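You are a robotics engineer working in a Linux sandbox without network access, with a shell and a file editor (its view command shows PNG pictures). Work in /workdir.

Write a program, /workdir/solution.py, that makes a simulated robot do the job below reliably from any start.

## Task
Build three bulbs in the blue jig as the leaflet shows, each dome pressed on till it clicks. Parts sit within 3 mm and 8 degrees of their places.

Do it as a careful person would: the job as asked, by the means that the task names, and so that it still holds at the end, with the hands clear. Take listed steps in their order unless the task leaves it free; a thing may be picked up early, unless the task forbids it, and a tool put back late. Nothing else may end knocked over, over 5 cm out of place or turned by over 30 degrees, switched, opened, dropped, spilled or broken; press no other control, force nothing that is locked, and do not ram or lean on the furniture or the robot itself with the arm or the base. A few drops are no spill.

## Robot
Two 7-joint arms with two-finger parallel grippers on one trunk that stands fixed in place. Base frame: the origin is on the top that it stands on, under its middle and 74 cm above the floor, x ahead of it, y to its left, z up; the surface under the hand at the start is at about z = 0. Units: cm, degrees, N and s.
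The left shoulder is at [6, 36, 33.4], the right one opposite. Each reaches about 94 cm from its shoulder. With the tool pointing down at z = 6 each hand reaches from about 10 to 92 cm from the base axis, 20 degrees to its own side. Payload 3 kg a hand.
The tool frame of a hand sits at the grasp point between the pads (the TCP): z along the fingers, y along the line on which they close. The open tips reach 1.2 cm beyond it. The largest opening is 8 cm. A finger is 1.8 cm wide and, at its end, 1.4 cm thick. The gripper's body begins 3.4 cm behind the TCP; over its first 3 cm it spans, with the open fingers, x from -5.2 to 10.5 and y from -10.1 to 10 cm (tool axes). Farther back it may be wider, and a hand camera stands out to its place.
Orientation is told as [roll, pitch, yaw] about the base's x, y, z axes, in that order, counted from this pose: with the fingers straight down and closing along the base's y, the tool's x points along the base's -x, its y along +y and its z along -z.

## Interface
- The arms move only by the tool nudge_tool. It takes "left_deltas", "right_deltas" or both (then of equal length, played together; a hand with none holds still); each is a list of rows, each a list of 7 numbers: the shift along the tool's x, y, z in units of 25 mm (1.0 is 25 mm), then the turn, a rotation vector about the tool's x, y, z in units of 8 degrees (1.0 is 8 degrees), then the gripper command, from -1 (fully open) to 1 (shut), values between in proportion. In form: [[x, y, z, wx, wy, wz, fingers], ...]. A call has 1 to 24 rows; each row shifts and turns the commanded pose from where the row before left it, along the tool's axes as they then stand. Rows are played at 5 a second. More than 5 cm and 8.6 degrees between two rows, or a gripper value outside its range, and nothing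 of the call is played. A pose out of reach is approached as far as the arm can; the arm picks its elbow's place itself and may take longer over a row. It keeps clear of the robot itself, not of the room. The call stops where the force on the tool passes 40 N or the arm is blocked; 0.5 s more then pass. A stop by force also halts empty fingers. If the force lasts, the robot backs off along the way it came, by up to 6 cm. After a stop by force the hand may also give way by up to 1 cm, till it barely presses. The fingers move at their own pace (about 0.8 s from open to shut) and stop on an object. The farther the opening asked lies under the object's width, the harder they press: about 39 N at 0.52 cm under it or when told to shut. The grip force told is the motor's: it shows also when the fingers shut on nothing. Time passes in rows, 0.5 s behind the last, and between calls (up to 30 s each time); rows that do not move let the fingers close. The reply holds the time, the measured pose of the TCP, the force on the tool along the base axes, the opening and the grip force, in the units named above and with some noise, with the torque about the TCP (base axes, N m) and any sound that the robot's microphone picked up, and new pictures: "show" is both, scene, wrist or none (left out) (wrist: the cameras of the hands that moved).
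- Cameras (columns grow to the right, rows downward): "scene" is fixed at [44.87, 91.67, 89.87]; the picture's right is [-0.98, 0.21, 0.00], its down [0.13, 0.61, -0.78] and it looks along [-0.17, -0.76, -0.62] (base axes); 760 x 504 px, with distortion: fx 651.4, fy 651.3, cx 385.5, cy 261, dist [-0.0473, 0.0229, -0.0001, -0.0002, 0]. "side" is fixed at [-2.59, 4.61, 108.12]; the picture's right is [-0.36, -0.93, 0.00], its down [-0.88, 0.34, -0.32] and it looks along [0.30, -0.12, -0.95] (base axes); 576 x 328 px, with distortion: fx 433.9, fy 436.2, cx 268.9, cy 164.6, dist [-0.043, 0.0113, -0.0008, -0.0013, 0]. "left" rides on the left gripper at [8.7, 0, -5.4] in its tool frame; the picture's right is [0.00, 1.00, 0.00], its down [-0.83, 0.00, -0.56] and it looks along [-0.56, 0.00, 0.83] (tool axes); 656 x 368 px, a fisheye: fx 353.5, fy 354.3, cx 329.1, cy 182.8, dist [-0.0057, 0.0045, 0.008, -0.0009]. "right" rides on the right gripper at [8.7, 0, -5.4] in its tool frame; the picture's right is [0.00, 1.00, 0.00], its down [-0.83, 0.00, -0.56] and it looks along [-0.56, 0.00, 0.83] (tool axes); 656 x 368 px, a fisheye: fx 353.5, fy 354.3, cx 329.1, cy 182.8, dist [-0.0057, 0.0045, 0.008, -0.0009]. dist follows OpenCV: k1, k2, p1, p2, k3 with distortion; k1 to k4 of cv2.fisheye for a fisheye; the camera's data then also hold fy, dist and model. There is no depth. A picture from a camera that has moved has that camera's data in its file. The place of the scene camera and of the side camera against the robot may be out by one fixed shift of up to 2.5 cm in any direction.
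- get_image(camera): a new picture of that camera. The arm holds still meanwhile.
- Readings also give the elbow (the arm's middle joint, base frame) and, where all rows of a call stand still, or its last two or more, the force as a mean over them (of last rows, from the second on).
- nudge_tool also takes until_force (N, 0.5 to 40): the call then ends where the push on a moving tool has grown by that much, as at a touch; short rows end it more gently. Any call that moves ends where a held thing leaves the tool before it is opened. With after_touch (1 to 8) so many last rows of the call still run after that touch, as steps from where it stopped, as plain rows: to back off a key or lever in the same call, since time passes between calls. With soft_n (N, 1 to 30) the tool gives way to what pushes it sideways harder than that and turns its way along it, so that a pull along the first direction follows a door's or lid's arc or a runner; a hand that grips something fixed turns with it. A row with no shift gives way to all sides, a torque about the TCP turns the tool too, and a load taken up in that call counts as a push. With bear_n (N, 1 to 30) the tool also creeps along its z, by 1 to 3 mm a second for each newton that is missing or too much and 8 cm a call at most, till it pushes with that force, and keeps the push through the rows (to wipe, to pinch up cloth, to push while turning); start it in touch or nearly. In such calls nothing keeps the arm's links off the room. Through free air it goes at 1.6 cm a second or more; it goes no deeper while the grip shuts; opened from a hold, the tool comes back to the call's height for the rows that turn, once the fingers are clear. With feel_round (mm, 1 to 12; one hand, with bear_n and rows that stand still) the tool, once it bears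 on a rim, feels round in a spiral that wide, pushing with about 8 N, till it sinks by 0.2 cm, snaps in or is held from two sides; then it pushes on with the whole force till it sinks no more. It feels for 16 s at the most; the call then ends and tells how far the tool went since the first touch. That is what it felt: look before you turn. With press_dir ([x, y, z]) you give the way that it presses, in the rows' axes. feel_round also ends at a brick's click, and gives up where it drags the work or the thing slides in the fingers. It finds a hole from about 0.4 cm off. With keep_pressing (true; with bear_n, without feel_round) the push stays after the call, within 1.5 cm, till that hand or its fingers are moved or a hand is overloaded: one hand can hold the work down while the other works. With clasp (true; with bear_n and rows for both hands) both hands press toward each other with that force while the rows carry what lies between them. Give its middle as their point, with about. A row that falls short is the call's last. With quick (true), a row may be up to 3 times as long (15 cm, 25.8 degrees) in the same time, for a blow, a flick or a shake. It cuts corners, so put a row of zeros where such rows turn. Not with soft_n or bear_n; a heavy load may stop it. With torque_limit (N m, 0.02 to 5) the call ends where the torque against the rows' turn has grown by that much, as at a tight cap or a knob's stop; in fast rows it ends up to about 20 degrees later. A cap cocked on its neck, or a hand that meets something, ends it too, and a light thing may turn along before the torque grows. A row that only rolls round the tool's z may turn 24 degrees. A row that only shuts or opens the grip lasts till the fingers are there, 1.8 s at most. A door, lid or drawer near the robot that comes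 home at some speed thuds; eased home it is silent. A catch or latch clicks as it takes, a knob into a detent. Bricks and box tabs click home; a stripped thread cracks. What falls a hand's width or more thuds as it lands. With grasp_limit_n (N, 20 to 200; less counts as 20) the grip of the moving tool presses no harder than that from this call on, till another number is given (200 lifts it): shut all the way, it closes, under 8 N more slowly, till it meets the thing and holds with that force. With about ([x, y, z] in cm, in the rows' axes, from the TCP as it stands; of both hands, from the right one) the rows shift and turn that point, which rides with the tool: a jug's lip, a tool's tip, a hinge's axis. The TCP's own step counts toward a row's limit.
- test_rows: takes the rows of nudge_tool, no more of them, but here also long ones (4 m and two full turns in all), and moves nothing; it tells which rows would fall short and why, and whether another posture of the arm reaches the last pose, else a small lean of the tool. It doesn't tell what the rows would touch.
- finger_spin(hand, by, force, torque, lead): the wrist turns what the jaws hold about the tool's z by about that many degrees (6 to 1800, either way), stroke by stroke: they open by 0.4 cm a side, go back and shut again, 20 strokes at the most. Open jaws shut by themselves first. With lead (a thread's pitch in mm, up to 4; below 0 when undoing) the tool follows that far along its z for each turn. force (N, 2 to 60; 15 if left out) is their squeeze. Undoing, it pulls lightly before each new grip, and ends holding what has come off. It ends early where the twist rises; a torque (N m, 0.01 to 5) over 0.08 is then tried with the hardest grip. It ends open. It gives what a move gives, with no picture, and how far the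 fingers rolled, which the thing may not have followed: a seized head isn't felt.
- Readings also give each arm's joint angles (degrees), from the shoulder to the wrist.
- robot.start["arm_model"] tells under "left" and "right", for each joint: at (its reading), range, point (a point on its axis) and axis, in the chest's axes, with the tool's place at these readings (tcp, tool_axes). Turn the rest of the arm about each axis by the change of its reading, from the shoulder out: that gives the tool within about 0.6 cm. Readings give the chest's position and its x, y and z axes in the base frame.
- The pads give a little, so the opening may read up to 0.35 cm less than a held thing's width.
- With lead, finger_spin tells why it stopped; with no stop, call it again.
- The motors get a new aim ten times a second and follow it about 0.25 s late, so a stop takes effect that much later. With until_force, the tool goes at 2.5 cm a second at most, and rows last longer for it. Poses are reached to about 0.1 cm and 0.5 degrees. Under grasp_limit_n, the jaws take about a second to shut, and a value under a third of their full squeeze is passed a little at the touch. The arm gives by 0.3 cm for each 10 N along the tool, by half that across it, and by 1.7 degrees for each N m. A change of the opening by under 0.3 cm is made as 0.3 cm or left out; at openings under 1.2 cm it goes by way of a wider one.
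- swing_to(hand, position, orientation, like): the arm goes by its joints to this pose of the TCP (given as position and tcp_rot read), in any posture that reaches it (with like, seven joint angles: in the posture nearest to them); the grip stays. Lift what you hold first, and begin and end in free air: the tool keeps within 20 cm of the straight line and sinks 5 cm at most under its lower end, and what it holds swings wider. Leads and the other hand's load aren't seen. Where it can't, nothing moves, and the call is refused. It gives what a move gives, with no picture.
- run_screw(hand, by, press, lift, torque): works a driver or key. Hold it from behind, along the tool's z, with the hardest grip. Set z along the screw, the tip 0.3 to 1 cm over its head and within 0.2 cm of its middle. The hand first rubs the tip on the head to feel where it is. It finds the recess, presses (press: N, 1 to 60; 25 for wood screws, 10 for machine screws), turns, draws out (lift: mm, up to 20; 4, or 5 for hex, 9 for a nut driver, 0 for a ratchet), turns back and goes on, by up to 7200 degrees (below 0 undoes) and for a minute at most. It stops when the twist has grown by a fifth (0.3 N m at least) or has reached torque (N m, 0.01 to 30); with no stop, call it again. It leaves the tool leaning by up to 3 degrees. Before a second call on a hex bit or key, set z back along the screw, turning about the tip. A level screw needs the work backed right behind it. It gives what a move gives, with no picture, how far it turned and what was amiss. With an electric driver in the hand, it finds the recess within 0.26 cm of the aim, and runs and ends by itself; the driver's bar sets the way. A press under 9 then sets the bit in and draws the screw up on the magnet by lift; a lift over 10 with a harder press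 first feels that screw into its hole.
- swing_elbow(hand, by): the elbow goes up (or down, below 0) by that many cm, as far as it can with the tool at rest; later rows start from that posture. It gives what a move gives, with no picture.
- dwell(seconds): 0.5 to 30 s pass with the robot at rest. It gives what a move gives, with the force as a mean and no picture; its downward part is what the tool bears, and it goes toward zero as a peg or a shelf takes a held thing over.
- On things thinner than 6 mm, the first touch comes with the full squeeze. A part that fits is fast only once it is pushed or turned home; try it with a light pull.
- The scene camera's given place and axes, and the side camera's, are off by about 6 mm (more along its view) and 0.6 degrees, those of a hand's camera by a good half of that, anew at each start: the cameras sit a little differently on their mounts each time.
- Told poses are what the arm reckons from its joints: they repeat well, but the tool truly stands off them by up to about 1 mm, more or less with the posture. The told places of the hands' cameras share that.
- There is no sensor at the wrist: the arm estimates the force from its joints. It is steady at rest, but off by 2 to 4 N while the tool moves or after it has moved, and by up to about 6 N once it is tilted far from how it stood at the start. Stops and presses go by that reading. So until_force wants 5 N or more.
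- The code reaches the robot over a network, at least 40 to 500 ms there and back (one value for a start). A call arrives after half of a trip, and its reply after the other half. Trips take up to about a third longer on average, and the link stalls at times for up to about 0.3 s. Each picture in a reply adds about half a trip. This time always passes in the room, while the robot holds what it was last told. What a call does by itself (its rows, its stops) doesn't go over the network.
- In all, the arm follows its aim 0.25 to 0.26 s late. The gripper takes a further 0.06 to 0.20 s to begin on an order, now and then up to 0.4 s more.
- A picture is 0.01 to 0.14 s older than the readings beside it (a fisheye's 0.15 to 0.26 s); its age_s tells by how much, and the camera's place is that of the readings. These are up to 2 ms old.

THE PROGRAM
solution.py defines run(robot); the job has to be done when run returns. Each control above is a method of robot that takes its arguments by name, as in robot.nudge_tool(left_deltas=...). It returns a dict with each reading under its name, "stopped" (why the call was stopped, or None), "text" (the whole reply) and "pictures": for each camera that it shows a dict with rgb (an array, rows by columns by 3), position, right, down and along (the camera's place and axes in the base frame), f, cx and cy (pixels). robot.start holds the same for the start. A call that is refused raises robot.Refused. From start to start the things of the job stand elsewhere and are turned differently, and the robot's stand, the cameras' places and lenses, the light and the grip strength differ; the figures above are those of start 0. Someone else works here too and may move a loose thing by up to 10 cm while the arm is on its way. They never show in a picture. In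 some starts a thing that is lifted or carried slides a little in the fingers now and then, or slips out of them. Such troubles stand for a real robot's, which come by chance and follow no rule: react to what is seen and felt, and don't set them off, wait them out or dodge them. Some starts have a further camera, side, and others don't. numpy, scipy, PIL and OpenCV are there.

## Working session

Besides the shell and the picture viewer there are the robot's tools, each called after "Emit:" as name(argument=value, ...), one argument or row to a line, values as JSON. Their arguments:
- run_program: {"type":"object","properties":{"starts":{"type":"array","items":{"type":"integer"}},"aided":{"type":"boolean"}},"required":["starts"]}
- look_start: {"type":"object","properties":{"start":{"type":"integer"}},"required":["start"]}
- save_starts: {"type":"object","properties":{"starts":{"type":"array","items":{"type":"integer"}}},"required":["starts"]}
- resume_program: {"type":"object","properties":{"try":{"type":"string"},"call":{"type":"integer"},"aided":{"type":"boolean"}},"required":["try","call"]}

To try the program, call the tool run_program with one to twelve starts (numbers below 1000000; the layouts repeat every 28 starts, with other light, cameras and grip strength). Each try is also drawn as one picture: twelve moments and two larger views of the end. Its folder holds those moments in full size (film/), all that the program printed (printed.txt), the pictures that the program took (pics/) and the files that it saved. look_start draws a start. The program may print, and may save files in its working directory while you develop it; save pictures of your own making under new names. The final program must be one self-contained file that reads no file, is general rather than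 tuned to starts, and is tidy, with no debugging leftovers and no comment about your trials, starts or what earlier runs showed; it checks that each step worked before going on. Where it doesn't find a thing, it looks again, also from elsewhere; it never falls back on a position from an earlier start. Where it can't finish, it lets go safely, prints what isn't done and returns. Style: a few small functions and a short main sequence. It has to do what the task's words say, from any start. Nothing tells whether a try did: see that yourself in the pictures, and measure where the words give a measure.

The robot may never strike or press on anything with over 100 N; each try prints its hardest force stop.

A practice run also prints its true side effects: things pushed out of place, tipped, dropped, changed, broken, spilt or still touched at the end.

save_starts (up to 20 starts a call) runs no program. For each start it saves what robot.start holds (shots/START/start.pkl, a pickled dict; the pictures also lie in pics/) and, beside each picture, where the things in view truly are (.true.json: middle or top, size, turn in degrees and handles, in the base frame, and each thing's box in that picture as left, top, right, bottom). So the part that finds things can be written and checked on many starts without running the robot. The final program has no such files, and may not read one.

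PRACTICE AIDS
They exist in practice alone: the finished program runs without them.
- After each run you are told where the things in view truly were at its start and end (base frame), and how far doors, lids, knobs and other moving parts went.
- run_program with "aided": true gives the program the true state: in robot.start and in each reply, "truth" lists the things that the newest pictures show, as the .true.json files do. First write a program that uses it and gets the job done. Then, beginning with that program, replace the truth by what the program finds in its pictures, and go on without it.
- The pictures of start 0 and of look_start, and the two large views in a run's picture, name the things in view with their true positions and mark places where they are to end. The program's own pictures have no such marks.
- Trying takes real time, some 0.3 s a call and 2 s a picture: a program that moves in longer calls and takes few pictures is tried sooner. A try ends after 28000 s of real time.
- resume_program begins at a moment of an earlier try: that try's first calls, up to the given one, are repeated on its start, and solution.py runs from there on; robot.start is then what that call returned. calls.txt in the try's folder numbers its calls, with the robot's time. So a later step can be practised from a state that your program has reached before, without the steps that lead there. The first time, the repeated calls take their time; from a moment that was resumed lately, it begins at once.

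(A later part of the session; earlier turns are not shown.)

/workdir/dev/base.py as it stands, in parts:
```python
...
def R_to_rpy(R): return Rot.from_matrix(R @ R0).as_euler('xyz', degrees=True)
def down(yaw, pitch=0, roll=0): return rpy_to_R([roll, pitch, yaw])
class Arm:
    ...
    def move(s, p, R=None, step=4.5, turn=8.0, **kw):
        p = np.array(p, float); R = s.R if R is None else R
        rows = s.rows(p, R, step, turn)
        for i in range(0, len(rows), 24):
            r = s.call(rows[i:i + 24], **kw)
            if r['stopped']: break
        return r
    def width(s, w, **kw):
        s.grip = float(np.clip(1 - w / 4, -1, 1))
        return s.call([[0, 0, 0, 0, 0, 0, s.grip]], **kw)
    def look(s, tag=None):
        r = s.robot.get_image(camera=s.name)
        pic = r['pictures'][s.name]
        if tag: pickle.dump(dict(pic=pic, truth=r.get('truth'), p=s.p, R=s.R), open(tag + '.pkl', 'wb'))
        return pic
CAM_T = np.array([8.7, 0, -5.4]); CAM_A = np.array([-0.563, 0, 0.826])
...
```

```bash
cd /workdir; ls runs/003_start0 runs/003_start0/pics | head -60; cut -c1-900 runs/003_start0/printed.txt | head -32; head -20 runs/003_start0/calls.txt | cut -c1-200
cat > dev/mont.py <<'EOF'
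import sys, cv2, pickle, numpy as np, os
def load(f):
    if f.endswith('.pkl'): return pickle.load(open(f,'rb'))['pic']['rgb'][:,:,::-1].copy()
    return cv2.imread(f)
def mont(files, out, cols=2, scale=1.0, rot=False, crop=None):
    ims=[]
    for f in files:
        im=load(f)
        if crop: im=im[crop[1]:crop[3],crop[0]:crop[2]]
        if rot: im=im[::-1,::-1]
        im=cv2.resize(np.ascontiguousarray(im),None,fx=scale,fy=scale,interpolation=cv2.INTER_CUBIC)
        cv2.putText(im,os.path.basename(f)[:-4],(4,14),0,0.5,(0,255,255),1)
        ims.append(im)
    h=max(i.shape[0] for i in ims); w=max(i.shape[1] for i in ims)
    ims=[cv2.copyMakeBorder(i,0,h-i.shape[0],0,w-i.shape[1],0) for i in ims]
    while len(ims)%cols: ims.append(ims[0]*0)
    cv2.imwrite(out,np.vstack([np.hstack(ims[i:i+cols]) for i in range(0,len(ims),cols)]))
if __name__=='__main__':
    import argparse
    a=argparse.ArgumentParser(); a.add_argument('files',nargs='+'); a.add_argument('-o',default='dev/m.png'); a.add_argument('-c',type=int,default=2); a.add_argument('-s',type=float,default=1); a.add_argument('-r',action='store_true'); a.add_argument('--crop',type=int,nargs=4)
    a=a.parse_args(); mont(a.files,a.o,a.c,a.s,a.r,a.crop)
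EOF
python3 dev/mont.py runs/003_start0/leaf{1,2,3,4,5,6}.pkl -r -s 1.3 -o dev/m1.png;  python3 dev/mont.py runs/003_start0/{jig0,jig1,body0,plate0,dome0,drv0,drv1,drv2,body1}.pkl -r -c 3 -o dev/m2.png
```

```text
runs/003_start0:
body0.pkl
body1.pkl
calls.txt
dome0.pkl
drv0.pkl
drv1.pkl
drv2.pkl
film
film.png
jig0.pkl
jig1.pkl
leaf0.pkl
leaf1.pkl
leaf2.pkl
leaf3.pkl
leaf4.pkl
leaf5.pkl
leaf6.pkl
pics
plate0.pkl
printed.txt
solution.py

runs/003_start0/pics:
000_left.json
000_left.png
000_right.json
000_right.png
000_scene.json
000_scene.png
000_side.json
000_side.png
006_right.json
006_right.png
008_right.json
008_right.png
010_right.json
010_right.png
012_right.json
012_right.png
015_right.json
015_right.png
017_right.json
017_right.png
019_right.json
019_right.png
023_right.json
023_right.png
025_right.json
025_right.png
030_right.json
030_right.png
035_right.json
035_right.png
040_right.json
040_right.png
046_left.json
046_left.png
051_left.json
['Refused', 'start']
[{'name': 'bulb body', 'centre': [48.7, 8.7, 3.4], 'size': [5.7, 5.7, 6.8], 'yaw': -147.0, 'tilt': 0, 'foot_top_z': [0.0, 6.8]}, {'name': 'bulb driver', 'centre': [7.5, 7.7, 1.5], 'size': [1.6, 0.9, 3.0], 'yaw': -10.0, 'tilt': 0, 'foot_top_z': [0.0, 3.0]}, {'name': 'diode plate', 'centre': [20.5, -26.7, 0.7], 'size': [5.1, 5.1, 1.4], 'yaw': -174.0, 'tilt': 0, 'foot_top_z': [0.0, 1.4]}, {'name': 'bulb body', 'centre': [22.2, 26.7, 4.0], 'size': [5.7, 5.7, 6.8], 'yaw': 54.0, 'tilt': 0, 'foot_top_z': [0.6, 7.4]}, {'name': 'bulb driver', 'centre': [29.5, 19.6, 2.1], 'size': [1.6, 0.9, 3.0], 'yaw': 80.0, 'tilt': 0, 'foot_top_z': [0.6, 3.6]}, {'name': 'diode plate', 'centre': [19.6, -49.1, 0.7], 'size': [5.1, 5.1, 1.4], 'yaw': -68.0, 'tilt': 0, 'foot_top_z': [0.0, 1.4]}, {'name': 'bulb body', 'centre': [19.4,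 -9.3, 3.4], 'size': [5.7, 5.7, 6.8], 'yaw': -141.0, 'tilt': 0, 'foot_top_z': [0.0, 6.
clock: 2.1
left_position: [44.98, 34.99, 33.06]
left_tcp_rot: [-0.1, -0.1, 0.0]
left_ft_force: [-0.2, -0.4, -0.5]
left_torque: [0.25, -0.18, 0.1]
left_width: 8.0
left_finger_force: 0.1
left_joint angles: [9.1, -27.9, -7.1, 146.8, -3.7, 60.9, 4.6]
left_elbow: [-1.29, 38.2, 65.21]
right_position: [58.08, -27.75, 32.75]
right_tcp_rot: [0.0, 0.0, 0.0]
right_ft_force: [-0.5, -0.6, -0.6]
right_torque: [0.23, 0.1, 0.08]
right_width: 8.0
right_finger_force: 0.1
right_joint angles: [4.6, -3.1, 4.3, 122.9, 0.3, 60.2, 8.8]
right_elbow: [12.41, -34.89, 65.4]
left joints allow a turn about the tool's z of: [260.0, -170.0]
chest position: [-0.01, -0.01, 33.4]
chest axes: [[1.0, 0.0002, 0.0], [-0.0002, 1.0, 0.0], [0.0, 0.0, 1.0]]
{'stopped': None, 'clock': 2.1, 'left_position': [44.98, 34.99, 33.06], 'left_tcp_rot': [-0.1, -0.1, 0.0], 'left_ft_force': [-0.2, -0.4, -0.5], 'left_torque': [0.25, -0.18, 0.1], 'left_width': 8.0, 'left_finger_force': 0.1, 'left_joint angles': [9.1, -27.9, -7.1, 146.8, -3.7, 60.9, 4.6], 'left_elbow': [-1.29, 38.2, 65.21], 'right_position': [58.08, -27.75, 32.75], 'right_tcp_rot': [0.0, 0.0, 0.0], 'right_ft_force': [-0.5, -0.6, -0.6], 'right_torque': [0.23, 0.1, 0.08], 'right_width': 8.0, 'right_finger_force': 0.1, 'right_joint angles': [4.6, -3.1, 4.3, 122.9, 0.3, 60.2, 8.8], 'right_elbow': [12.41, -34.89, 65.4], "left joints allow a turn about the tool's z of": [260.0, -170.0], 'chest position': [-0.01, -0.01, 33.4], 'chest axes': [[1.0, 0.0002, 0.0], [-0.0002, 1.0, 0.0], [0.0, 0.0, 1.0]], 'truth': [{'name': 'bulb body', 'centre': [48.7, 8.7, 3.4], 'size': [5.7, 5.7, 6.8], 'yaw': -147.
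{'stopped': None, 'text': "right hand would fall short: row 2 (row 2: the arm would meet the robot's body; short by 35.8 cm and 0.0 degrees; another posture of the arm reaches the last pose)", 'right hand would fall short': "row 2 (row 2: the arm would meet the robot's body; short by 35.8 cm and 0.0 degrees; another posture of the arm reaches the last pose)", 'truth': [{'name': 'bulb body', 'centre': [48.7, 8.7, 3.4], 'size': [5.7, 5.7, 6.8], 'yaw': -147.0, 'tilt': 0, 'foot_top_z': [0.0, 6.8]}, {'name': 'bulb driver', 'centre': [7.5, 7.7, 1.5], 'size': [1.6, 0.9, 3.0], 'yaw': -10.0, 'tilt': 0, 'foot_top_z': [0.0, 3.0]}, {'name': 'diode plate', 'centre': [20.5, -26.7, 0.7], 'size': [5.1, 5.1, 1.4], 'yaw': -174.0, 'tilt': 0, 'foot_top_z': [0.0, 1.4]}, {'name': 'bulb body', 'centre': [22.2, 26.7, 4.0], 'size': [5.7, 5.7, 6.8], 'yaw': 54.0, 'tilt': 0, 'foot_top_z': [0.6, 7.4]}, {'name': 'bul
leaf0 [ 44.1 -18.   30.6] [ 44.08 -18.03  30.59] [9.8, -29.6, 18.4, 157.0, 0.0, 33.5, 27.5]
leaf1 [ 58.2 -13.   25.8] [ 58.2  -12.92  25.78] [-0.1, 3.0, 24.4, 132.7, -19.8, 27.8, 40.1]
leaf2 [ 58.2 -25.   25.8] [ 58.21 -25.01  25.88] [-5.6, -3.8, 17.6, 141.8, -7.3, 21.7, 18.4]
leaf3 [ 58.2 -32.   25.8] [ 58.22 -32.04  25.8 ] [-7.7, -5.1, 12.2, 143.5, -1.4, 21.5, 5.7]
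leaf4 [51.2 -5.  14.8] [51.33 -4.95 14.75] [11.7, 15.1, 21.0, 134.4, -49.3, 21.3, 76.3]
leaf5 [ 51.2 -18.   14.8] [ 51.24 -18.14  14.75] [0.8, 6.8, 15.3, 148.0, -48.9, 8.8, 63.0]
leaf6 [ 51.2 -31.   14.8] [ 51.23 -30.85  14.99] [-11.7, 2.3, 12.4, 156.2, -33.2, 1.9, 33.5]
jig0 [ 33.1 -13.   18.6] [ 33.08 -13.14  18.63] [10.6, -2.1, 21.1, 143.3, 19.1, 69.9, 19.9]
1 2.1 s nudge_tool
2 2.2 s test_rows
3 4.0 s nudge_tool
4 5.1 s nudge_tool
5 5.2 s get_image
6 6.7 s nudge_tool
7 6.7 s get_image
8 8.0 s nudge_tool
9 8.0 s get_image
10 9.1 s nudge_tool
11 9.2 s get_image
12 11.2 s nudge_tool
13 11.3 s get_image
14 12.5 s nudge_tool
15 12.6 s get_image
16 14.6 s nudge_tool
17 14.6 s get_image
18 16.2 s nudge_tool
19 18.5 s nudge_tool
20 18.6 s get_image
```

View /workdir/dev/m1.png

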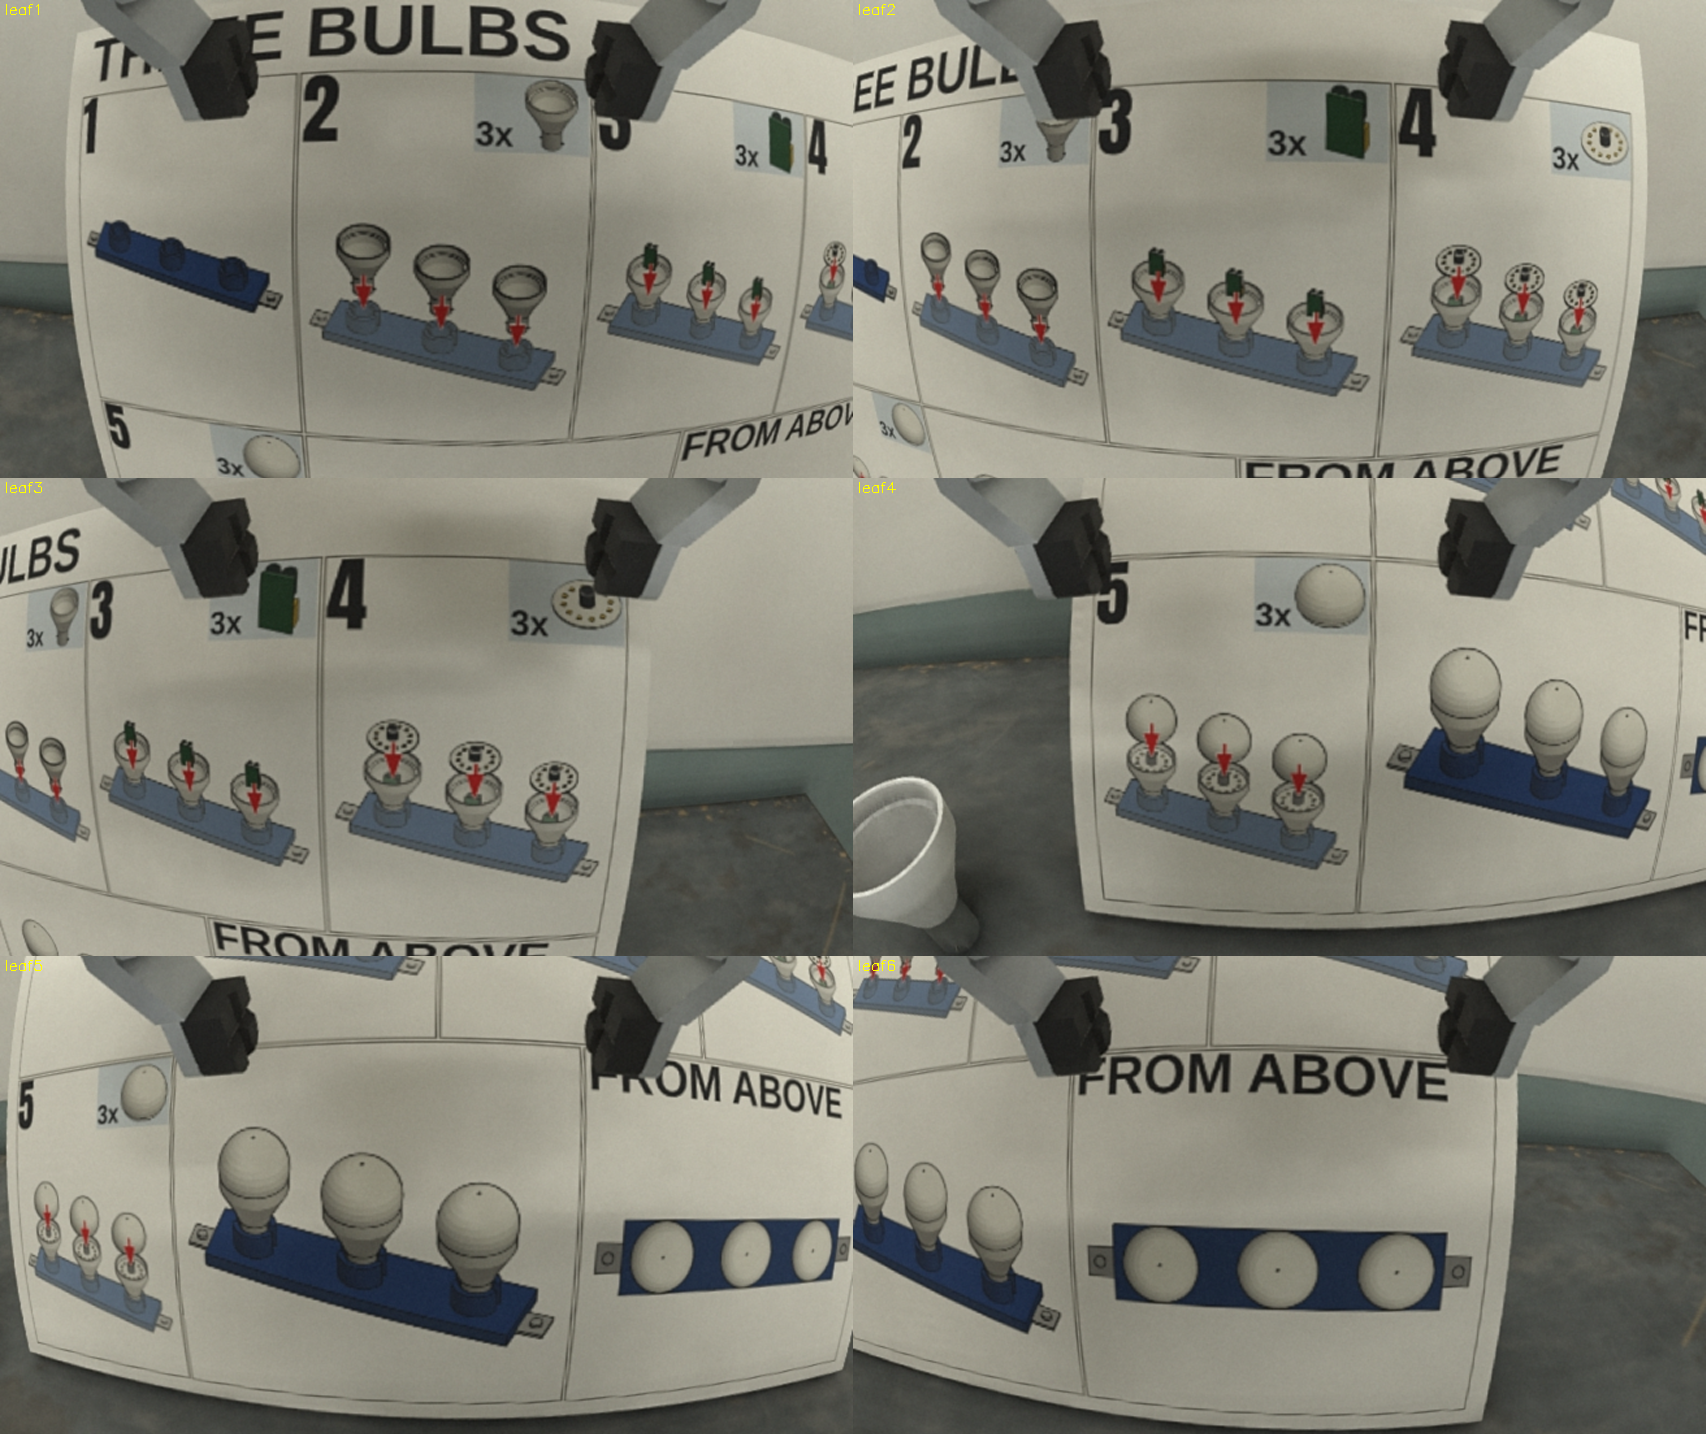

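View /workdir/dev/m2.png

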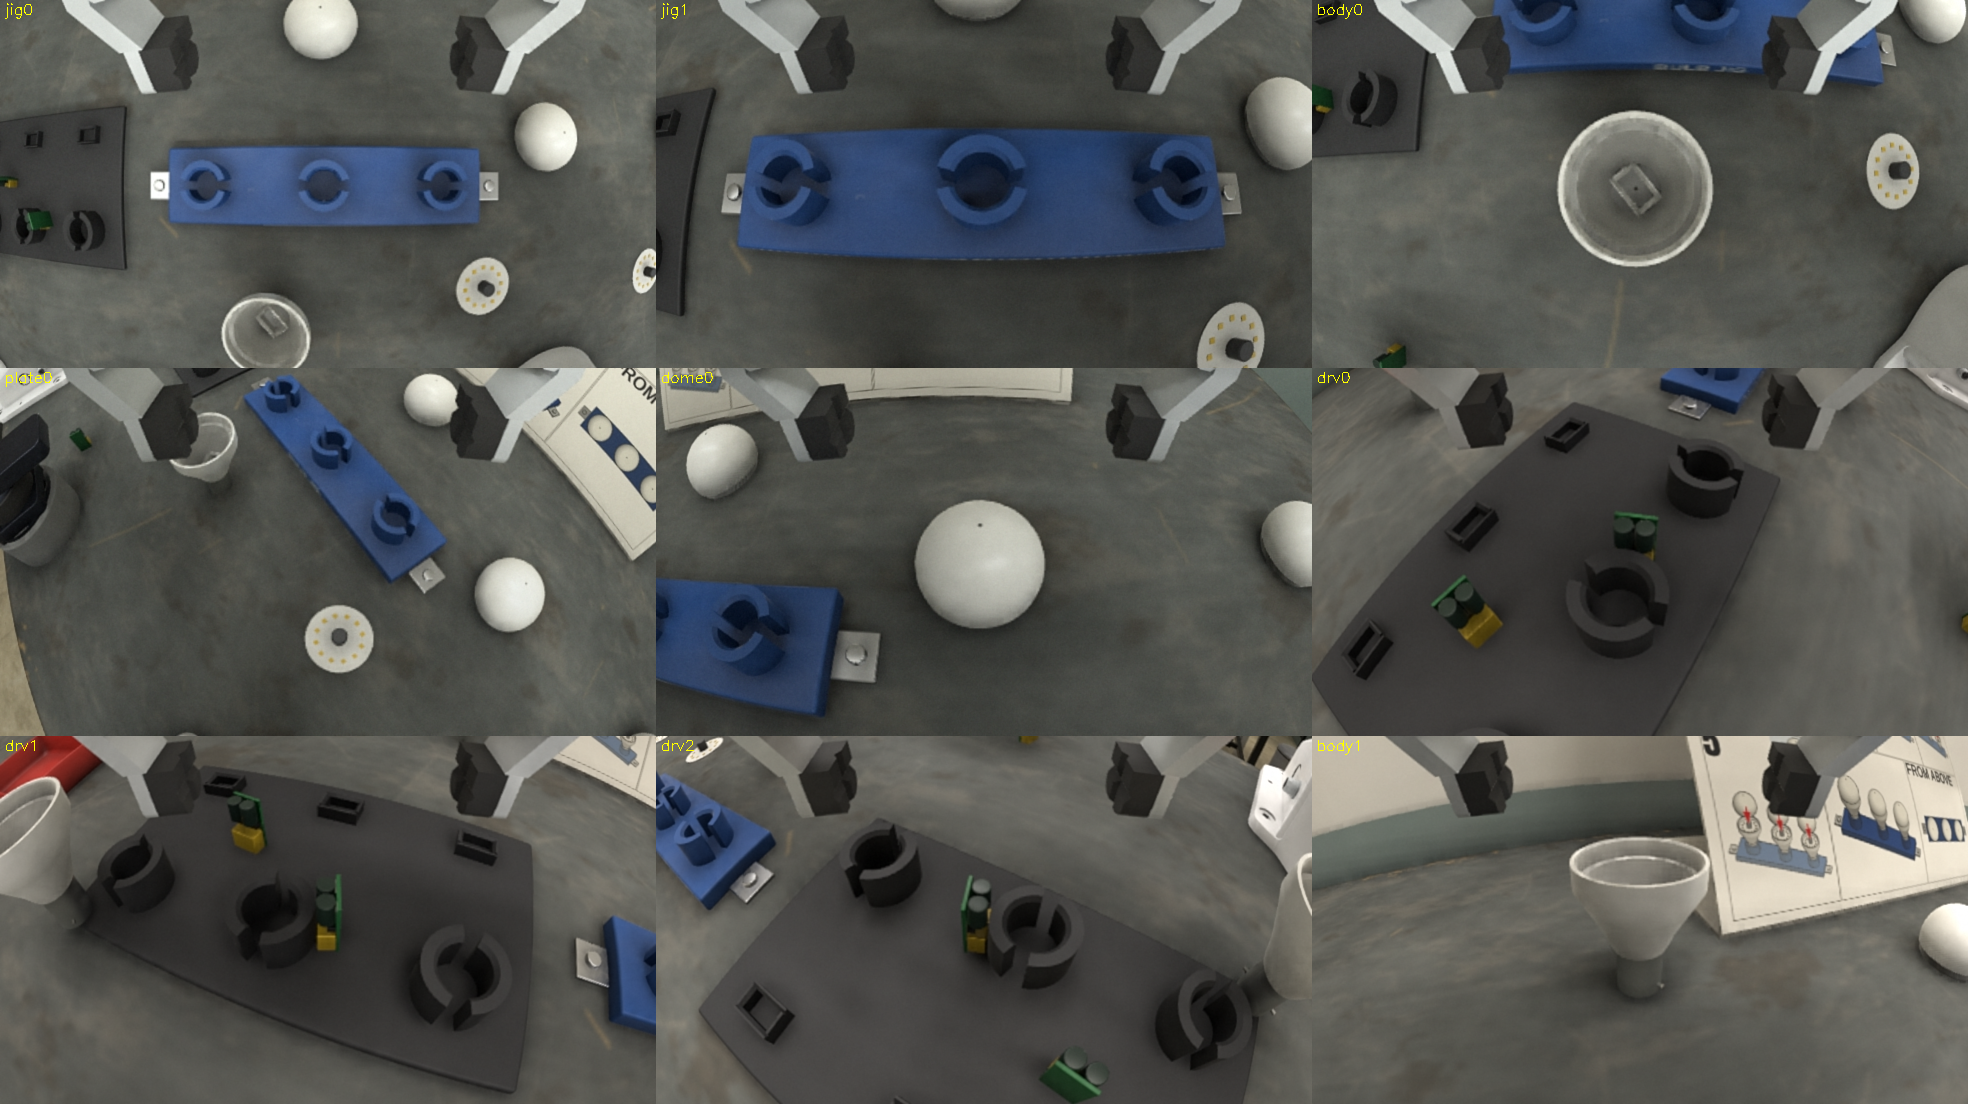

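```bash
cd /workdir
cat > dev/fk0.py <<'EOF'
import pickle, numpy as np
from scipy.spatial.transform import Rotation as Rot
np.set_printoptions(precision=2, suppress=True, linewidth=160)
for i in (0,6,13):
  s=pickle.load(open(f'shots/{i}/start.pkl','rb'))
  for h in ('left','right'):
    m=s['arm_model'][h]
    P=np.array(m['point'])+[0,0,33.4]; A=np.array(m['axis']); tcp=np.array(m['tcp'])+[0,0,33.4]; R=np.array(m['tool_axes']).T
    for j in range(6,-1,-1):
        r=Rot.from_rotvec(-A[j]/np.linalg.norm(A[j])*np.radians(m['at'][j]))
        P[j+1:]=r.apply(P[j+1:]-P[j])+P[j] if j<6 else P[j+1:]; A[j+1:]=r.apply(A[j+1:]) if j<6 else A[j+1:]
        tcp=r.apply(tcp-P[j])+P[j]; R=r.as_matrix()@R
    print(i,h,'P',P.tolist() and np.round(P,2).tolist(),'A',np.round(A,2).tolist(),tcp,np.round(R,3).tolist(), np.array(m['tcp'])+[0,0,33.4]-s[h+'_position'])
EOF
python3 dev/fk0.py; python3 -c "
import pickle,cv2,numpy as np
o=[]
for i,b in ((18,(240,110,360,250)),(10,(0,150,260,380)),(14,(520,0,720,190)),(6,(60,40,240,220)),(24,(510,160,710,350)),(21,(40,120,280,310))):
    im=pickle.load(open(f'shots/{i}/start.pkl','rb'))['pictures']['scene']['rgb'][b[1]:b[3],b[0]:b[2],::-1]
    o.append(cv2.resize(im,(int(im.shape[1]*400/im.shape[0]),400),interpolation=cv2.INTER_CUBIC))
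a=np.hstack(o[:3]);b=np.hstack(o[3:]);w=max(a.shape[1],b.shape[1])
cv2.imwrite('dev/m1.png',np.vstack([cv2.copyMakeBorder(x,0,0,0,w-x.shape[1],0) for x in (a,b)]))
"
```

```text
0 left P [[6.0, 36.0, 33.4], [6.0, 36.0, 33.4], [6.0, 36.0, 65.0], [14.25, 36.01, 65.0], [6.01, 36.0, 103.4], [6.01, 36.0, 103.4], [-2.8, 35.99, 114.09]] A [[0.0, 0.0, -1.0], [-0.0, 1.0, 0.0], [-0.0, -0.0, -1.0], [-0.0, 1.0, 0.0], [-0.0, 0.0, -1.0], [-0.0, 1.0, 0.0], [-0.0, 0.0, -1.0]] [ -2.79  36.   124.09] [[1.0, -0.0, 0.0], [0.0, 1.0, -0.0], [-0.0, 0.0, 1.0]] [-0.02 -0.01  0.  ]
0 right P [[6.0, -36.0, 33.4], [6.0, -36.0, 33.4], [6.0, -36.0, 65.01], [14.25, -36.0, 65.0], [5.99, -36.0, 103.4], [5.99, -36.0, 103.4], [-2.8, -36.0, 114.11]] A [[0.0, 0.0, 1.0], [-0.0, 1.0, 0.0], [-0.0, -0.0, 1.0], [-0.0, 1.0, 0.0], [-0.0, -0.0, 1.0], [-0.0, 1.0, 0.0], [-0.0, 0.0, 1.0]] [ -2.81 -36.   124.11] [[1.0, -0.0, -0.0], [0.0, 1.0, 0.0], [0.0, -0.0, 1.0]] [0.02 0.   0.01]
6 left P [[6.0, 36.0, 33.4], [6.0, 36.0, 33.4], [6.0, 36.0, 65.01], [14.24, 36.0, 65.0], [5.99, 36.0, 103.41], [5.99, 36.0, 103.41], [-2.81, 35.99, 114.1]] A [[0.0, 0.0, -1.0], [-0.0, 1.0, 0.0], [0.0, 0.0, -1.0], [-0.0, 1.0, 0.0], [0.0, 0.0, -1.0], [-0.0, 1.0, -0.0], [-0.0, 0.0, -1.0]] [ -2.81  35.99 124.1 ] [[1.0, -0.0, 0.0], [0.0, 1.0, -0.0], [-0.0, 0.0, 1.0]] [ 0.   -0.02  0.01]
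6 right P [[6.0, -36.0, 33.4], [6.0, -36.0, 33.4], [6.01, -36.0, 65.0], [14.25, -36.0, 65.0], [6.0, -36.0, 103.41], [6.0, -36.0, 103.41], [-2.79, -36.0, 114.1]] A [[0.0, 0.0, 1.0], [-0.0, 1.0, 0.0], [-0.0, 0.0, 1.0], [-0.0, 1.0, 0.0], [0.0, -0.0, 1.0], [-0.0, 1.0, 0.0], [0.0, -0.0, 1.0]] [ -2.8  -36.01 124.1 ] [[1.0, -0.0, 0.0], [0.0, 1.0, -0.0], [-0.0, 0.0, 1.0]] [-0.02  0.    0.01]
13 left P [[6.0, 36.0, 33.4], [6.0, 36.0, 33.4], [6.0, 36.0, 65.0], [14.25, 36.0, 65.01], [6.0, 36.0, 103.41], [6.0, 36.0, 103.41], [-2.8, 36.0, 114.11]] A [[0.0, 0.0, -1.0], [-0.0, 1.0, 0.0], [-0.0, 0.0, -1.0], [-0.0, 1.0, 0.0], [0.0, 0.0, -1.0], [0.0, 1.0, 0.0], [0.0, 0.0, -1.0]] [ -2.81  35.99 124.11] [[1.0, 0.0, -0.0], [-0.0, 1.0, -0.0], [0.0, 0.0, 1.0]] [ 0.   -0.03  0.01]
13 right P [[6.0, -36.0, 33.4], [6.0, -36.0, 33.4], [6.0, -36.0, 65.01], [14.25, -36.0, 65.01], [5.99, -36.0, 103.41], [5.99, -36.0, 103.41], [-2.81, -36.0, 114.11]] A [[0.0, 0.0, 1.0], [0.0, 1.0, 0.0], [0.0, -0.0, 1.0], [0.0, 1.0, 0.0], [-0.0, -0.0, 1.0], [0.0, 1.0, 0.0], [0.0, -0.0, 1.0]] [ -2.81 -36.   124.11] [[1.0, 0.0, 0.0], [-0.0, 1.0, -0.0], [-0.0, 0.0, 1.0]] [-0.03 -0.02  0.01]
```

View /workdir/dev/m1.png

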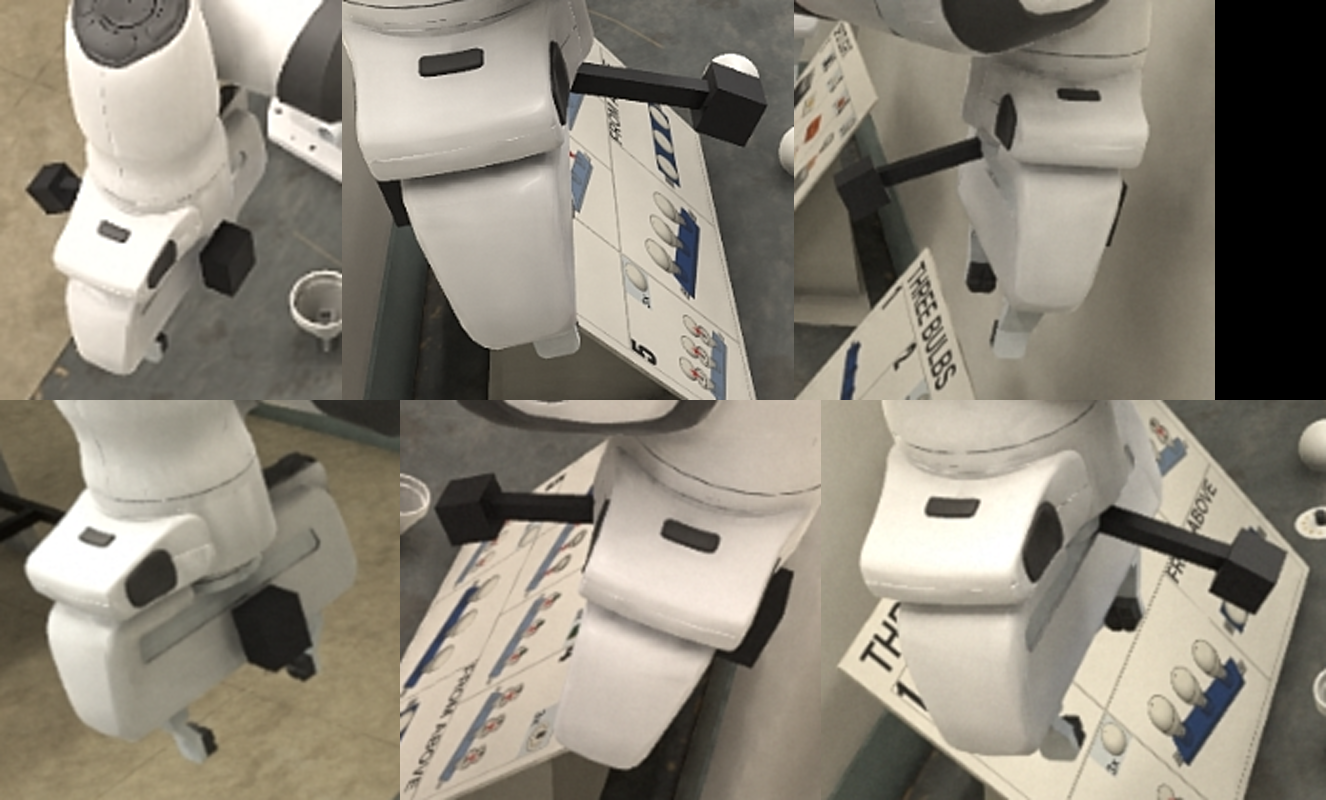

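```bash
cd /workdir; mkdir -p src; cat > src/10_geom.py <<'EOF'
import cv2
import numpy as np
from scipy import ndimage
from scipy.optimize import least_squares
from scipy.spatial.transform import Rotation

# ---------------------------------------------------------------- geometry (cm, degrees)

X, Y, Z = np.eye(3)
DOWN = np.diag([-1.0, 1.0, -1.0])


def unit(v):
    return v / np.maximum(np.linalg.norm(v, axis=-1, keepdims=True), 1e-12)


def turn(axis, angle):
    """Rotation matrix (or a stack of them) about a unit axis."""
    return Rotation.from_rotvec(np.multiply.outer(np.radians(angle), axis)).as_matrix()


def pose(position=(0, 0, 0), rotation=None):
    T = np.eye(4)
    T[:3, 3] = position
    if rotation is not None:
        T[:3, :3] = rotation
    return T


def apply(T, points):
    return np.asarray(points) @ T[:3, :3].T + T[:3, 3]


def inv(T):
    return pose(-T[:3, :3].T @ T[:3, 3], T[:3, :3].T)


def shifted(T, by):
    return pose(by) @ T


def twist(v):
    """The pose given by a shift and a rotation vector in degrees."""
    return pose(v[:3], Rotation.from_rotvec(v[3:], degrees=True).as_matrix())


def rotvec(R):
    return Rotation.from_matrix(R).as_rotvec(degrees=True)


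def gap(A, B):
    """Distance and angle between two poses."""
    return np.linalg.norm(A[:3, 3] - B[:3, 3]), np.linalg.norm(rotvec(A[:3, :3].T @ B[:3, :3]))


def between(A, B, share):
    spin = Rotation.from_rotvec(share * rotvec(A[:3, :3].T @ B[:3, :3]), degrees=True)
    return pose(A[:3, 3] + share * (B[:3, 3] - A[:3, 3]), A[:3, :3] @ spin.as_matrix())


def yaw_of(v):
    return np.degrees(np.arctan2(v[1], v[0]))


def tilt_of(T):
    return np.degrees(np.arccos(np.clip(T[2, 2], -1, 1)))


def wrap(angle, period=360):
    return (angle + period / 2) % period - period / 2


def circle(radius, z, n=48):
    a = np.arange(n) * 2 * np.pi / n
    return np.stack([radius * np.cos(a), radius * np.sin(a), np.full(n, z)], 1)


def grid(*axes):
    return np.stack(np.meshgrid(*axes, indexing='ij'), -1).reshape(-1, len(axes)).astype(float)


EOF
cat > src/20_cam.py <<'EOF'
# ---------------------------------------------------------------- cameras

class View:
    """A picture with its camera. T is the camera's pose: x right, y down, z along."""

    def __init__(self, picture, T=None, tool=None, opening=8.0):
        self.rgb = np.asarray(picture['rgb'], np.float32)
        self.grey = self.rgb.mean(2)
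        self.f = np.array([picture['f'], picture.get('fy', picture['f'])], float)
        self.c = np.array([picture['cx'], picture['cy']], float)
        self.k = np.array(picture.get('dist', np.zeros(5)), float)
        self.fisheye = picture.get('model') == 'fisheye'
        axes = np.array([picture['right'], picture['down'], picture['along']], float).T
        self.told = pose(picture['position'], Rotation.from_matrix(axes).as_matrix())
        self.T = self.told if T is None else T
        self.tool, self.opening = tool, opening

    def bend(self, theta):
        """Distance from the picture's centre, in focal lengths, of a ray at this angle."""
        k = self.k
        if self.fisheye:
            t = theta ** 2
            return theta * (1 + t * (k[0] + t * (k[1] + t * (k[2] + t * k[3]))))
        r = np.tan(np.minimum(theta, 1.1))
        return r * (1 + r ** 2 * (k[0] + r ** 2 * k[1]))

    def project(self, points):
        p = (np.asarray(points) - self.T[:3, 3]) @ self.T[:3, :3]
        r = np.maximum(np.hypot(p[..., 0], p[..., 1]), 1e-9)
        theta = np.minimum(np.arctan2(r, p[..., 2]), 1.6)
        return p[..., :2] * (self.bend(theta) / r)[..., None] * self.f + self.c

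    def rays(self, pixels):
        d = (np.asarray(pixels, float) - self.c) / self.f
        r = np.maximum(np.linalg.norm(d, axis=-1), 1e-9)
        angles = np.linspace(0, 1.4 if self.fisheye else 1.1, 600)
        theta = np.interp(r, self.bend(angles), angles)
        local = np.concatenate([d * (np.sin(theta) / r)[..., None], np.cos(theta)[..., None]], -1)
        return local @ self.T[:3, :3].T

    def on_level(self, pixels, z):
        """Where the rays through these pixels meet the level plane at height z."""
        d = self.rays(pixels)
        return self.T[:3, 3] + d * ((z - self.T[2, 3]) / np.minimum(d[..., 2], -1e-3))[..., None]

    def inside(self, pixels, margin=2):
        size = np.array(self.grey.shape[::-1]) - 1
        return ((pixels >= margin) & (pixels <= size - margin)).all(-1)


def sample(image, pixels):
    """The picture's values at (sub)pixels of any shape."""
    flat = np.asarray(pixels, np.float32).reshape(-1, 2)
    rows = np.resize(flat, (-(-len(flat) // 1024), 1024, 2))
    out = cv2.remap(image, rows, None, cv2.INTER_LINEAR, borderMode=cv2.BORDER_REPLICATE)
    return out.reshape((-1,) + image.shape[2:])[:len(flat)].reshape(pixels.shape[:-1] + image.shape[2:])


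EOF
cat > src/30_kin.py <<'EOF'
# ---------------------------------------------------------------- arm kinematics

class Chain:
    """An arm's kinematics, from robot.start['arm_model']. Joint angles are as read."""

    def __init__(self, model, chest):
        points, axes = np.array(model['point']) + chest, unit(np.array(model['axis']))
        tcp = np.array(model['tcp']) + chest
        for j in range(6, -1, -1):      # stretch the arm straight up, where all readings are 0
            R = turn(axes[j], -model['at'][j])
            points[j + 1:] = (points[j + 1:] - points[j]) @ R.T + points[j]
            axes[j + 1:] = axes[j + 1:] @ R.T
            tcp = R @ (tcp - points[j]) + points[j]
        self.points, self.axes, self.tcp = points, np.round(axes), tcp
        self.shoulder = points[0]
        self.signs = self.axes.sum(1)
        self.low, self.high = np.array(model['range']).T

    def frames(self, q):
        """For postures q (n, 7): how each link has moved from the stretched arm (n, 7, 4, 4)."""
        q = np.atleast_2d(q)
        out = np.zeros((len(q), 7, 4, 4))
        T = np.eye(4)
        for j in range(7):
            step = np.tile(np.eye(4), (len(q), 1, 1))
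            step[:, :3, :3] = turn(self.axes[j], q[:, j])
            step[:, :3, 3] = self.points[j] - step[:, :3, :3] @ self.points[j]
            T = out[:, j] = T @ step
        return out

    def tool(self, q):
        return self.frames(q)[0, 6] @ pose(self.tcp)

    def slack(self, q):
        """How far each posture keeps from the nearest end of a joint's range."""
        return np.minimum(q - self.low, self.high - q).min(-1)

    def postures(self, T, step=4.0):
        """The postures that reach T, in closed form for each of many angles of the last joint."""
        upper, fore = self.points[3] - self.points[0], self.points[4] - self.points[3]
        q7 = np.tile(np.arange(self.low[6], self.high[6], step), 2)
        R6 = T[:3, :3] @ turn(Z, -q7 * self.signs[6])
        reach = T[:3, 3] - R6 @ (self.tcp - self.points[4]) - self.shoulder
        with np.errstate(invalid='ignore', divide='ignore'):
            bend = np.arccos(((reach ** 2).sum(1) - upper @ upper - fore @ fore)
                             / (2 * np.linalg.norm(upper) * np.linalg.norm(fore)))
            q4 = np.degrees(bend + np.arctan2(upper[0], upper[2]) - np.arctan2(fore[0], fore[2]))
            in4 = turn(Y, -np.nan_to_num(q4)) @ upper + fore
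            in6 = np.einsum('nji,nj->ni', R6, reach)
            spread = np.arccos(in4[:, 2] / np.hypot(in6[:, 0], in6[:, 2]))
        q6 = np.degrees(np.repeat([1, -1], len(q7) // 2) * spread - np.arctan2(in6[:, 0], in6[:, 2]))
        ok = np.isfinite(q4 + q6)
        if not ok.any():
            return np.zeros((0, 7))
        q4, q6, q7, in4, in6, R6 = (a[ok] for a in (q4, q6, q7, in4, in6, R6))
        q5 = yaw_of(in4.T) - yaw_of(np.einsum('nij,nj->in', turn(Y, q6), in6))
        R3 = R6 @ turn(Y, -q6) @ turn(Z, -q5) @ turn(Y, -q4)
        q1, q3 = yaw_of(R3[:, :, 2].T), yaw_of([-R3[:, 2, 0], R3[:, 2, 1]])
        q2 = np.degrees(np.arccos(np.clip(R3[:, 2, 2], -1, 1)))
        q = np.vstack([np.stack([q1, q2, q3, q4, q5, q6, q7 * self.signs[6]], 1),
                       np.stack([q1 + 180, -q2, q3 + 180, q4, q5, q6, q7 * self.signs[6]], 1)]) * self.signs
        middle = (self.low + self.high) / 2
        q = wrap(q - middle) + middle
        return q[self.slack(q) > 0]

    def follow(self, q, T, rounds=12):
        """The postures near q (n, 7) that reach T, and whether each of them does."""
        q = np.array(q, float, ndmin=2)
        for _ in range(rounds):
            F = self.frames(q)
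            tcp = F[:, 6, :3, :3] @ self.tcp + F[:, 6, :3, 3]
            spin = Rotation.from_matrix(T[..., :3, :3] @ F[:, 6, :3, :3].transpose(0, 2, 1)).as_rotvec()
            error = np.hstack([T[..., :3, 3] - tcp, 25 * spin])
            size = np.linalg.norm(error, axis=1)
            if size.max() < 0.02:
                break
            axes = np.einsum('njab,jb->nja', F[..., :3, :3], self.axes)
            points = np.einsum('njab,jb->nja', F[..., :3, :3], self.points) + F[..., :3, 3]
            J = np.concatenate([np.cross(axes, tcp[:, None] - points), 25 * axes], 2)
            error *= np.minimum(1, 5 / np.maximum(size, 1e-9))[:, None]
            pull = np.linalg.solve(J.transpose(0, 2, 1) @ J + 0.5 * np.eye(6), error[..., None])
            q = np.clip(q + np.degrees(J @ pull)[..., 0], self.low, self.high)
        return q, size < 0.1


EOF
cat > dev/t_kin.py <<'EOF'
import pickle, time
for f in ('10_geom','20_cam','30_kin'): exec(open(f'src/{f}.py').read())
np.set_printoptions(precision=1, suppress=True, linewidth=160)
s=pickle.load(open('shots/0/start.pkl','rb'))
for h in ('left','right'):
    c=Chain(s['arm_model'][h],np.array(s['chest position']))
    T=c.tool(s[h+'_joint angles']); print(np.round(T[:3,3],2), s[h+'_position'])
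    t=time.time(); Q=c.postures(T); print(len(Q),time.time()-t, max(gap(c.tool(q),T)[0] for q in Q), max(gap(c.tool(q),T)[1] for q in Q))
    t=time.time(); q,ok=c.follow(Q,shifted(T,[0,0,-8])); print(ok.mean(),time.time()-t)
for p in ([11.4,-47.6,1.5],[7.2,-52.9,1.5],[3.9,-51.1,2],[16.4,-43.7,1.5],[29,-36,8]):
    for yaw in (0,90,180,270):
        Q=c.postures(pose(p,turn(Z,yaw)@DOWN))
        print(p,yaw,len(Q), Q[np.argmax(c.slack(Q))] if len(Q) else '')
EOF
python3 dev/t_kin.py
```

```text
[59.2 11.8 32.1] [59.27, 11.8, 32.11]
42 0.0005612373352050781 0.013848236268821767 1.362052188046665e-13
1.0 0.0018029212951660156
[ 58.1 -27.8  32.8] [58.08, -27.8, 32.75]
48 0.00042128562927246094 0.00461386270039991 2.0616873892535566e-13
1.0 0.003221273422241211
[11.4, -47.6, 1.5] 0 21 [ -89.3   16.8    8.8  170.2 -159.8    7.3   79. ]
[11.4, -47.6, 1.5] 90 26 [-39.1  16.9  -9.5 170.4 158.7   7.5  63. ]
[11.4, -47.6, 1.5] 180 23 [-40.7  16.8  -8.7 170.2 159.8   7.3 -29. ]
[11.4, -47.6, 1.5] 270 18 [ -39.1   16.9   -9.5  170.4  158.7    7.5 -117. ]
[7.2, -52.9, 1.5] 0 40 [-102.7   18.1    3.4  164.2 -154.5    2.4   55. ]
[7.2, -52.9, 1.5] 90 49 [-103.9   18.     3.9  164.4 -153.2    2.7  -37. ]
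[7.2, -52.9, 1.5] 180 49 [-68.   18.   -3.8 164.4 153.4   2.6 -45. ]
[7.2, -52.9, 1.5] 270 40 [ -66.8   18.    -4.3  164.6  152.1    2.9 -133. ]
[3.9, -51.1, 2] 0 28 [-117.7   16.1    5.2  167.2 -155.6    3.5   43. ]
[3.9, -51.1, 2] 90 40 [-116.4   16.1    4.7  167.  -156.9    3.3  -45. ]
[3.9, -51.1, 2] 180 39 [-79.5  16.1  -4.6 167.  157.    3.3 -61. ]
[3.9, -51.1, 2] 270 33 [ -78.2   16.1   -5.2  167.2  155.8    3.5 -149. ]
[16.4, -43.7, 1.5] 0 26 [ -12.9   16.9   -8.4  169.9  160.     7.1 -181. ]
[16.4, -43.7, 1.5] 90 23 [-11.3  16.9  -9.1 170.1 158.9   7.3  91. ]
[16.4, -43.7, 1.5] 180 26 [-12.9  16.9  -8.4 169.9 160.    7.1  -1. ]
[16.4, -43.7, 1.5] 270 25 [-11.3  16.9  -9.1 170.1 158.9   7.3 -89. ]
[29, -36, 8] 0 48 [ -42.7   12.3   53.3  157.8  145.7  -17.7 -137. ]
[29, -36, 8] 90 48 [  42.8   12.3  -53.3  157.8 -145.7  -17.7   47. ]
[29, -36, 8] 180 66 [  41.2   12.   -51.3  157.5 -147.3  -17.5  -41. ]
[29, -36, 8] 270 66 [-41.   12.   51.2 157.5 147.4 -17.5 -49. ]
```

```bash
cd /workdir; cat src/10_geom.py src/20_cam.py src/30_kin.py dev/base.py > solution.py; cat >> solution.py <<'EOF'
def swing(arm, ch, T, pick=None):
    q0 = np.array(arm.st['r'][arm.name + '_joint angles'])
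    Q = ch.postures(T, 2)
    cost = np.abs(Q - q0).sum(1) * 0.05 + np.abs(Q[:, 2]) - np.minimum(ch.slack(Q), 15) * 3 if pick is None else pick(Q)
    q = Q[np.argmin(cost)]
    t0 = arm.st['r']['clock']
    try:
        r = arm.robot.swing_to(hand=arm.name, position=[float(x) for x in T[:3, 3]], orientation=[float(x) for x in R_to_rpy(T[:3, :3])], like=[float(x) for x in q])
        arm.st['r'] = r
        print('swing', np.round(q, 1), r[arm.name + '_joint angles'], arm.p - T[:3, 3], r['stopped'], r['clock'] - t0)
    except arm.robot.Refused as e:
        print('refused', np.round(q, 1), e)
def vpose(target, dist, yaw, pitch, roll=0):
    R = down(yaw, pitch, roll)
    return pose(np.array(target, float) - R @ (CAM_T + CAM_A * dist), R)
def run(robot):
    np.set_printoptions(precision=2, suppress=True, linewidth=200)
    st = {'r': robot.start}
    L, Rr = Arm(robot, 'left', st), Arm(robot, 'right', st)
    C = {h: Chain(robot.start['arm_model'][h], np.array(robot.start['chest position'])) for h in ('left', 'right')}
    L.move([45, 45, 33])
    Rr.move([42, -18, 33])
    for i, (yaw, pitch, d, tg) in enumerate([(0, 20, 24, [29, -13, 2]), (90, 10, 24, [29, -13, 2]), (180, 10, 24, [29, -13, 2]), (0, 0, 15, [29, -13, 2]), (90, 0, 15, [29, -4, 2])]):
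        swing(Rr, C['right'], vpose(tg, d, yaw, pitch)); Rr.look(f'jr{i}')
    Rr.move([38, -25, 22], down(40))
    print('near base')
    swing(Rr, C['right'], pose([16.4, -46, 14], down(-42)), lambda Q: -C['right'].slack(Q))
    for z in (9, 5, 14):
        r = Rr.move([16.4, -46, z]); print(z, Rr.p, r['right_joint angles'])
    r = Rr.move([14, -50, 12]); print(Rr.p, r['right_joint angles'])
    Rr.look('near')
    swing(Rr, C['right'], pose([40, -12, 22], down(0)))
    # the left camera looks at the right hand
    for i, (tg, d, yaw, pitch) in enumerate([([40, -12, 26], 28, -90, -50)]):
        swing(L, C['left'], vpose(tg, d, yaw, pitch))
    def shot(tag):
        pic = L.look(); pickle.dump(dict(pic=pic, p=L.p, R=L.R, op=Rr.p, oR=Rr.R, w=st['r']['right_width']), open(tag + '.pkl', 'wb'))
    shot('hand0')
    Rr.move([40, -12, 22], down(90)); shot('hand1')
    Rr.width(1.0); Rr.width(1.0); print(st['r']['right_width']); shot('hand2'); Rr.look('fing1')
    Rr.move([40, -12, 22], down(-90)); shot('hand3')
    Rr.width(8)
    Rr.move([45, -45, 30], down(0))
    for i, (yaw, pitch, d, tg) in enumerate([(0, 20, 24, [29, -13, 2]), (-90, 10, 24, [29, -13, 2]), (-180, 10, 24, [29, -13, 2]), (-90, 34, 12, [19.4, -9.3, 6.8]), (-90, 15, 12, [19.4, -9.3, 6.8])]):
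        swing(L, C['left'], vpose(tg, d, yaw, pitch)); L.look(f'jl{i}')
    L.move([30, 0, 20], down(-90))
    swing(L, C['left'], pose([44, 20, 25], down(-90)))
    swing(L, C['left'], vpose([48.7, 8.7, 3.4], 16, -57, -30)); L.look('side0')
EOF
```

```text
(no output)
```

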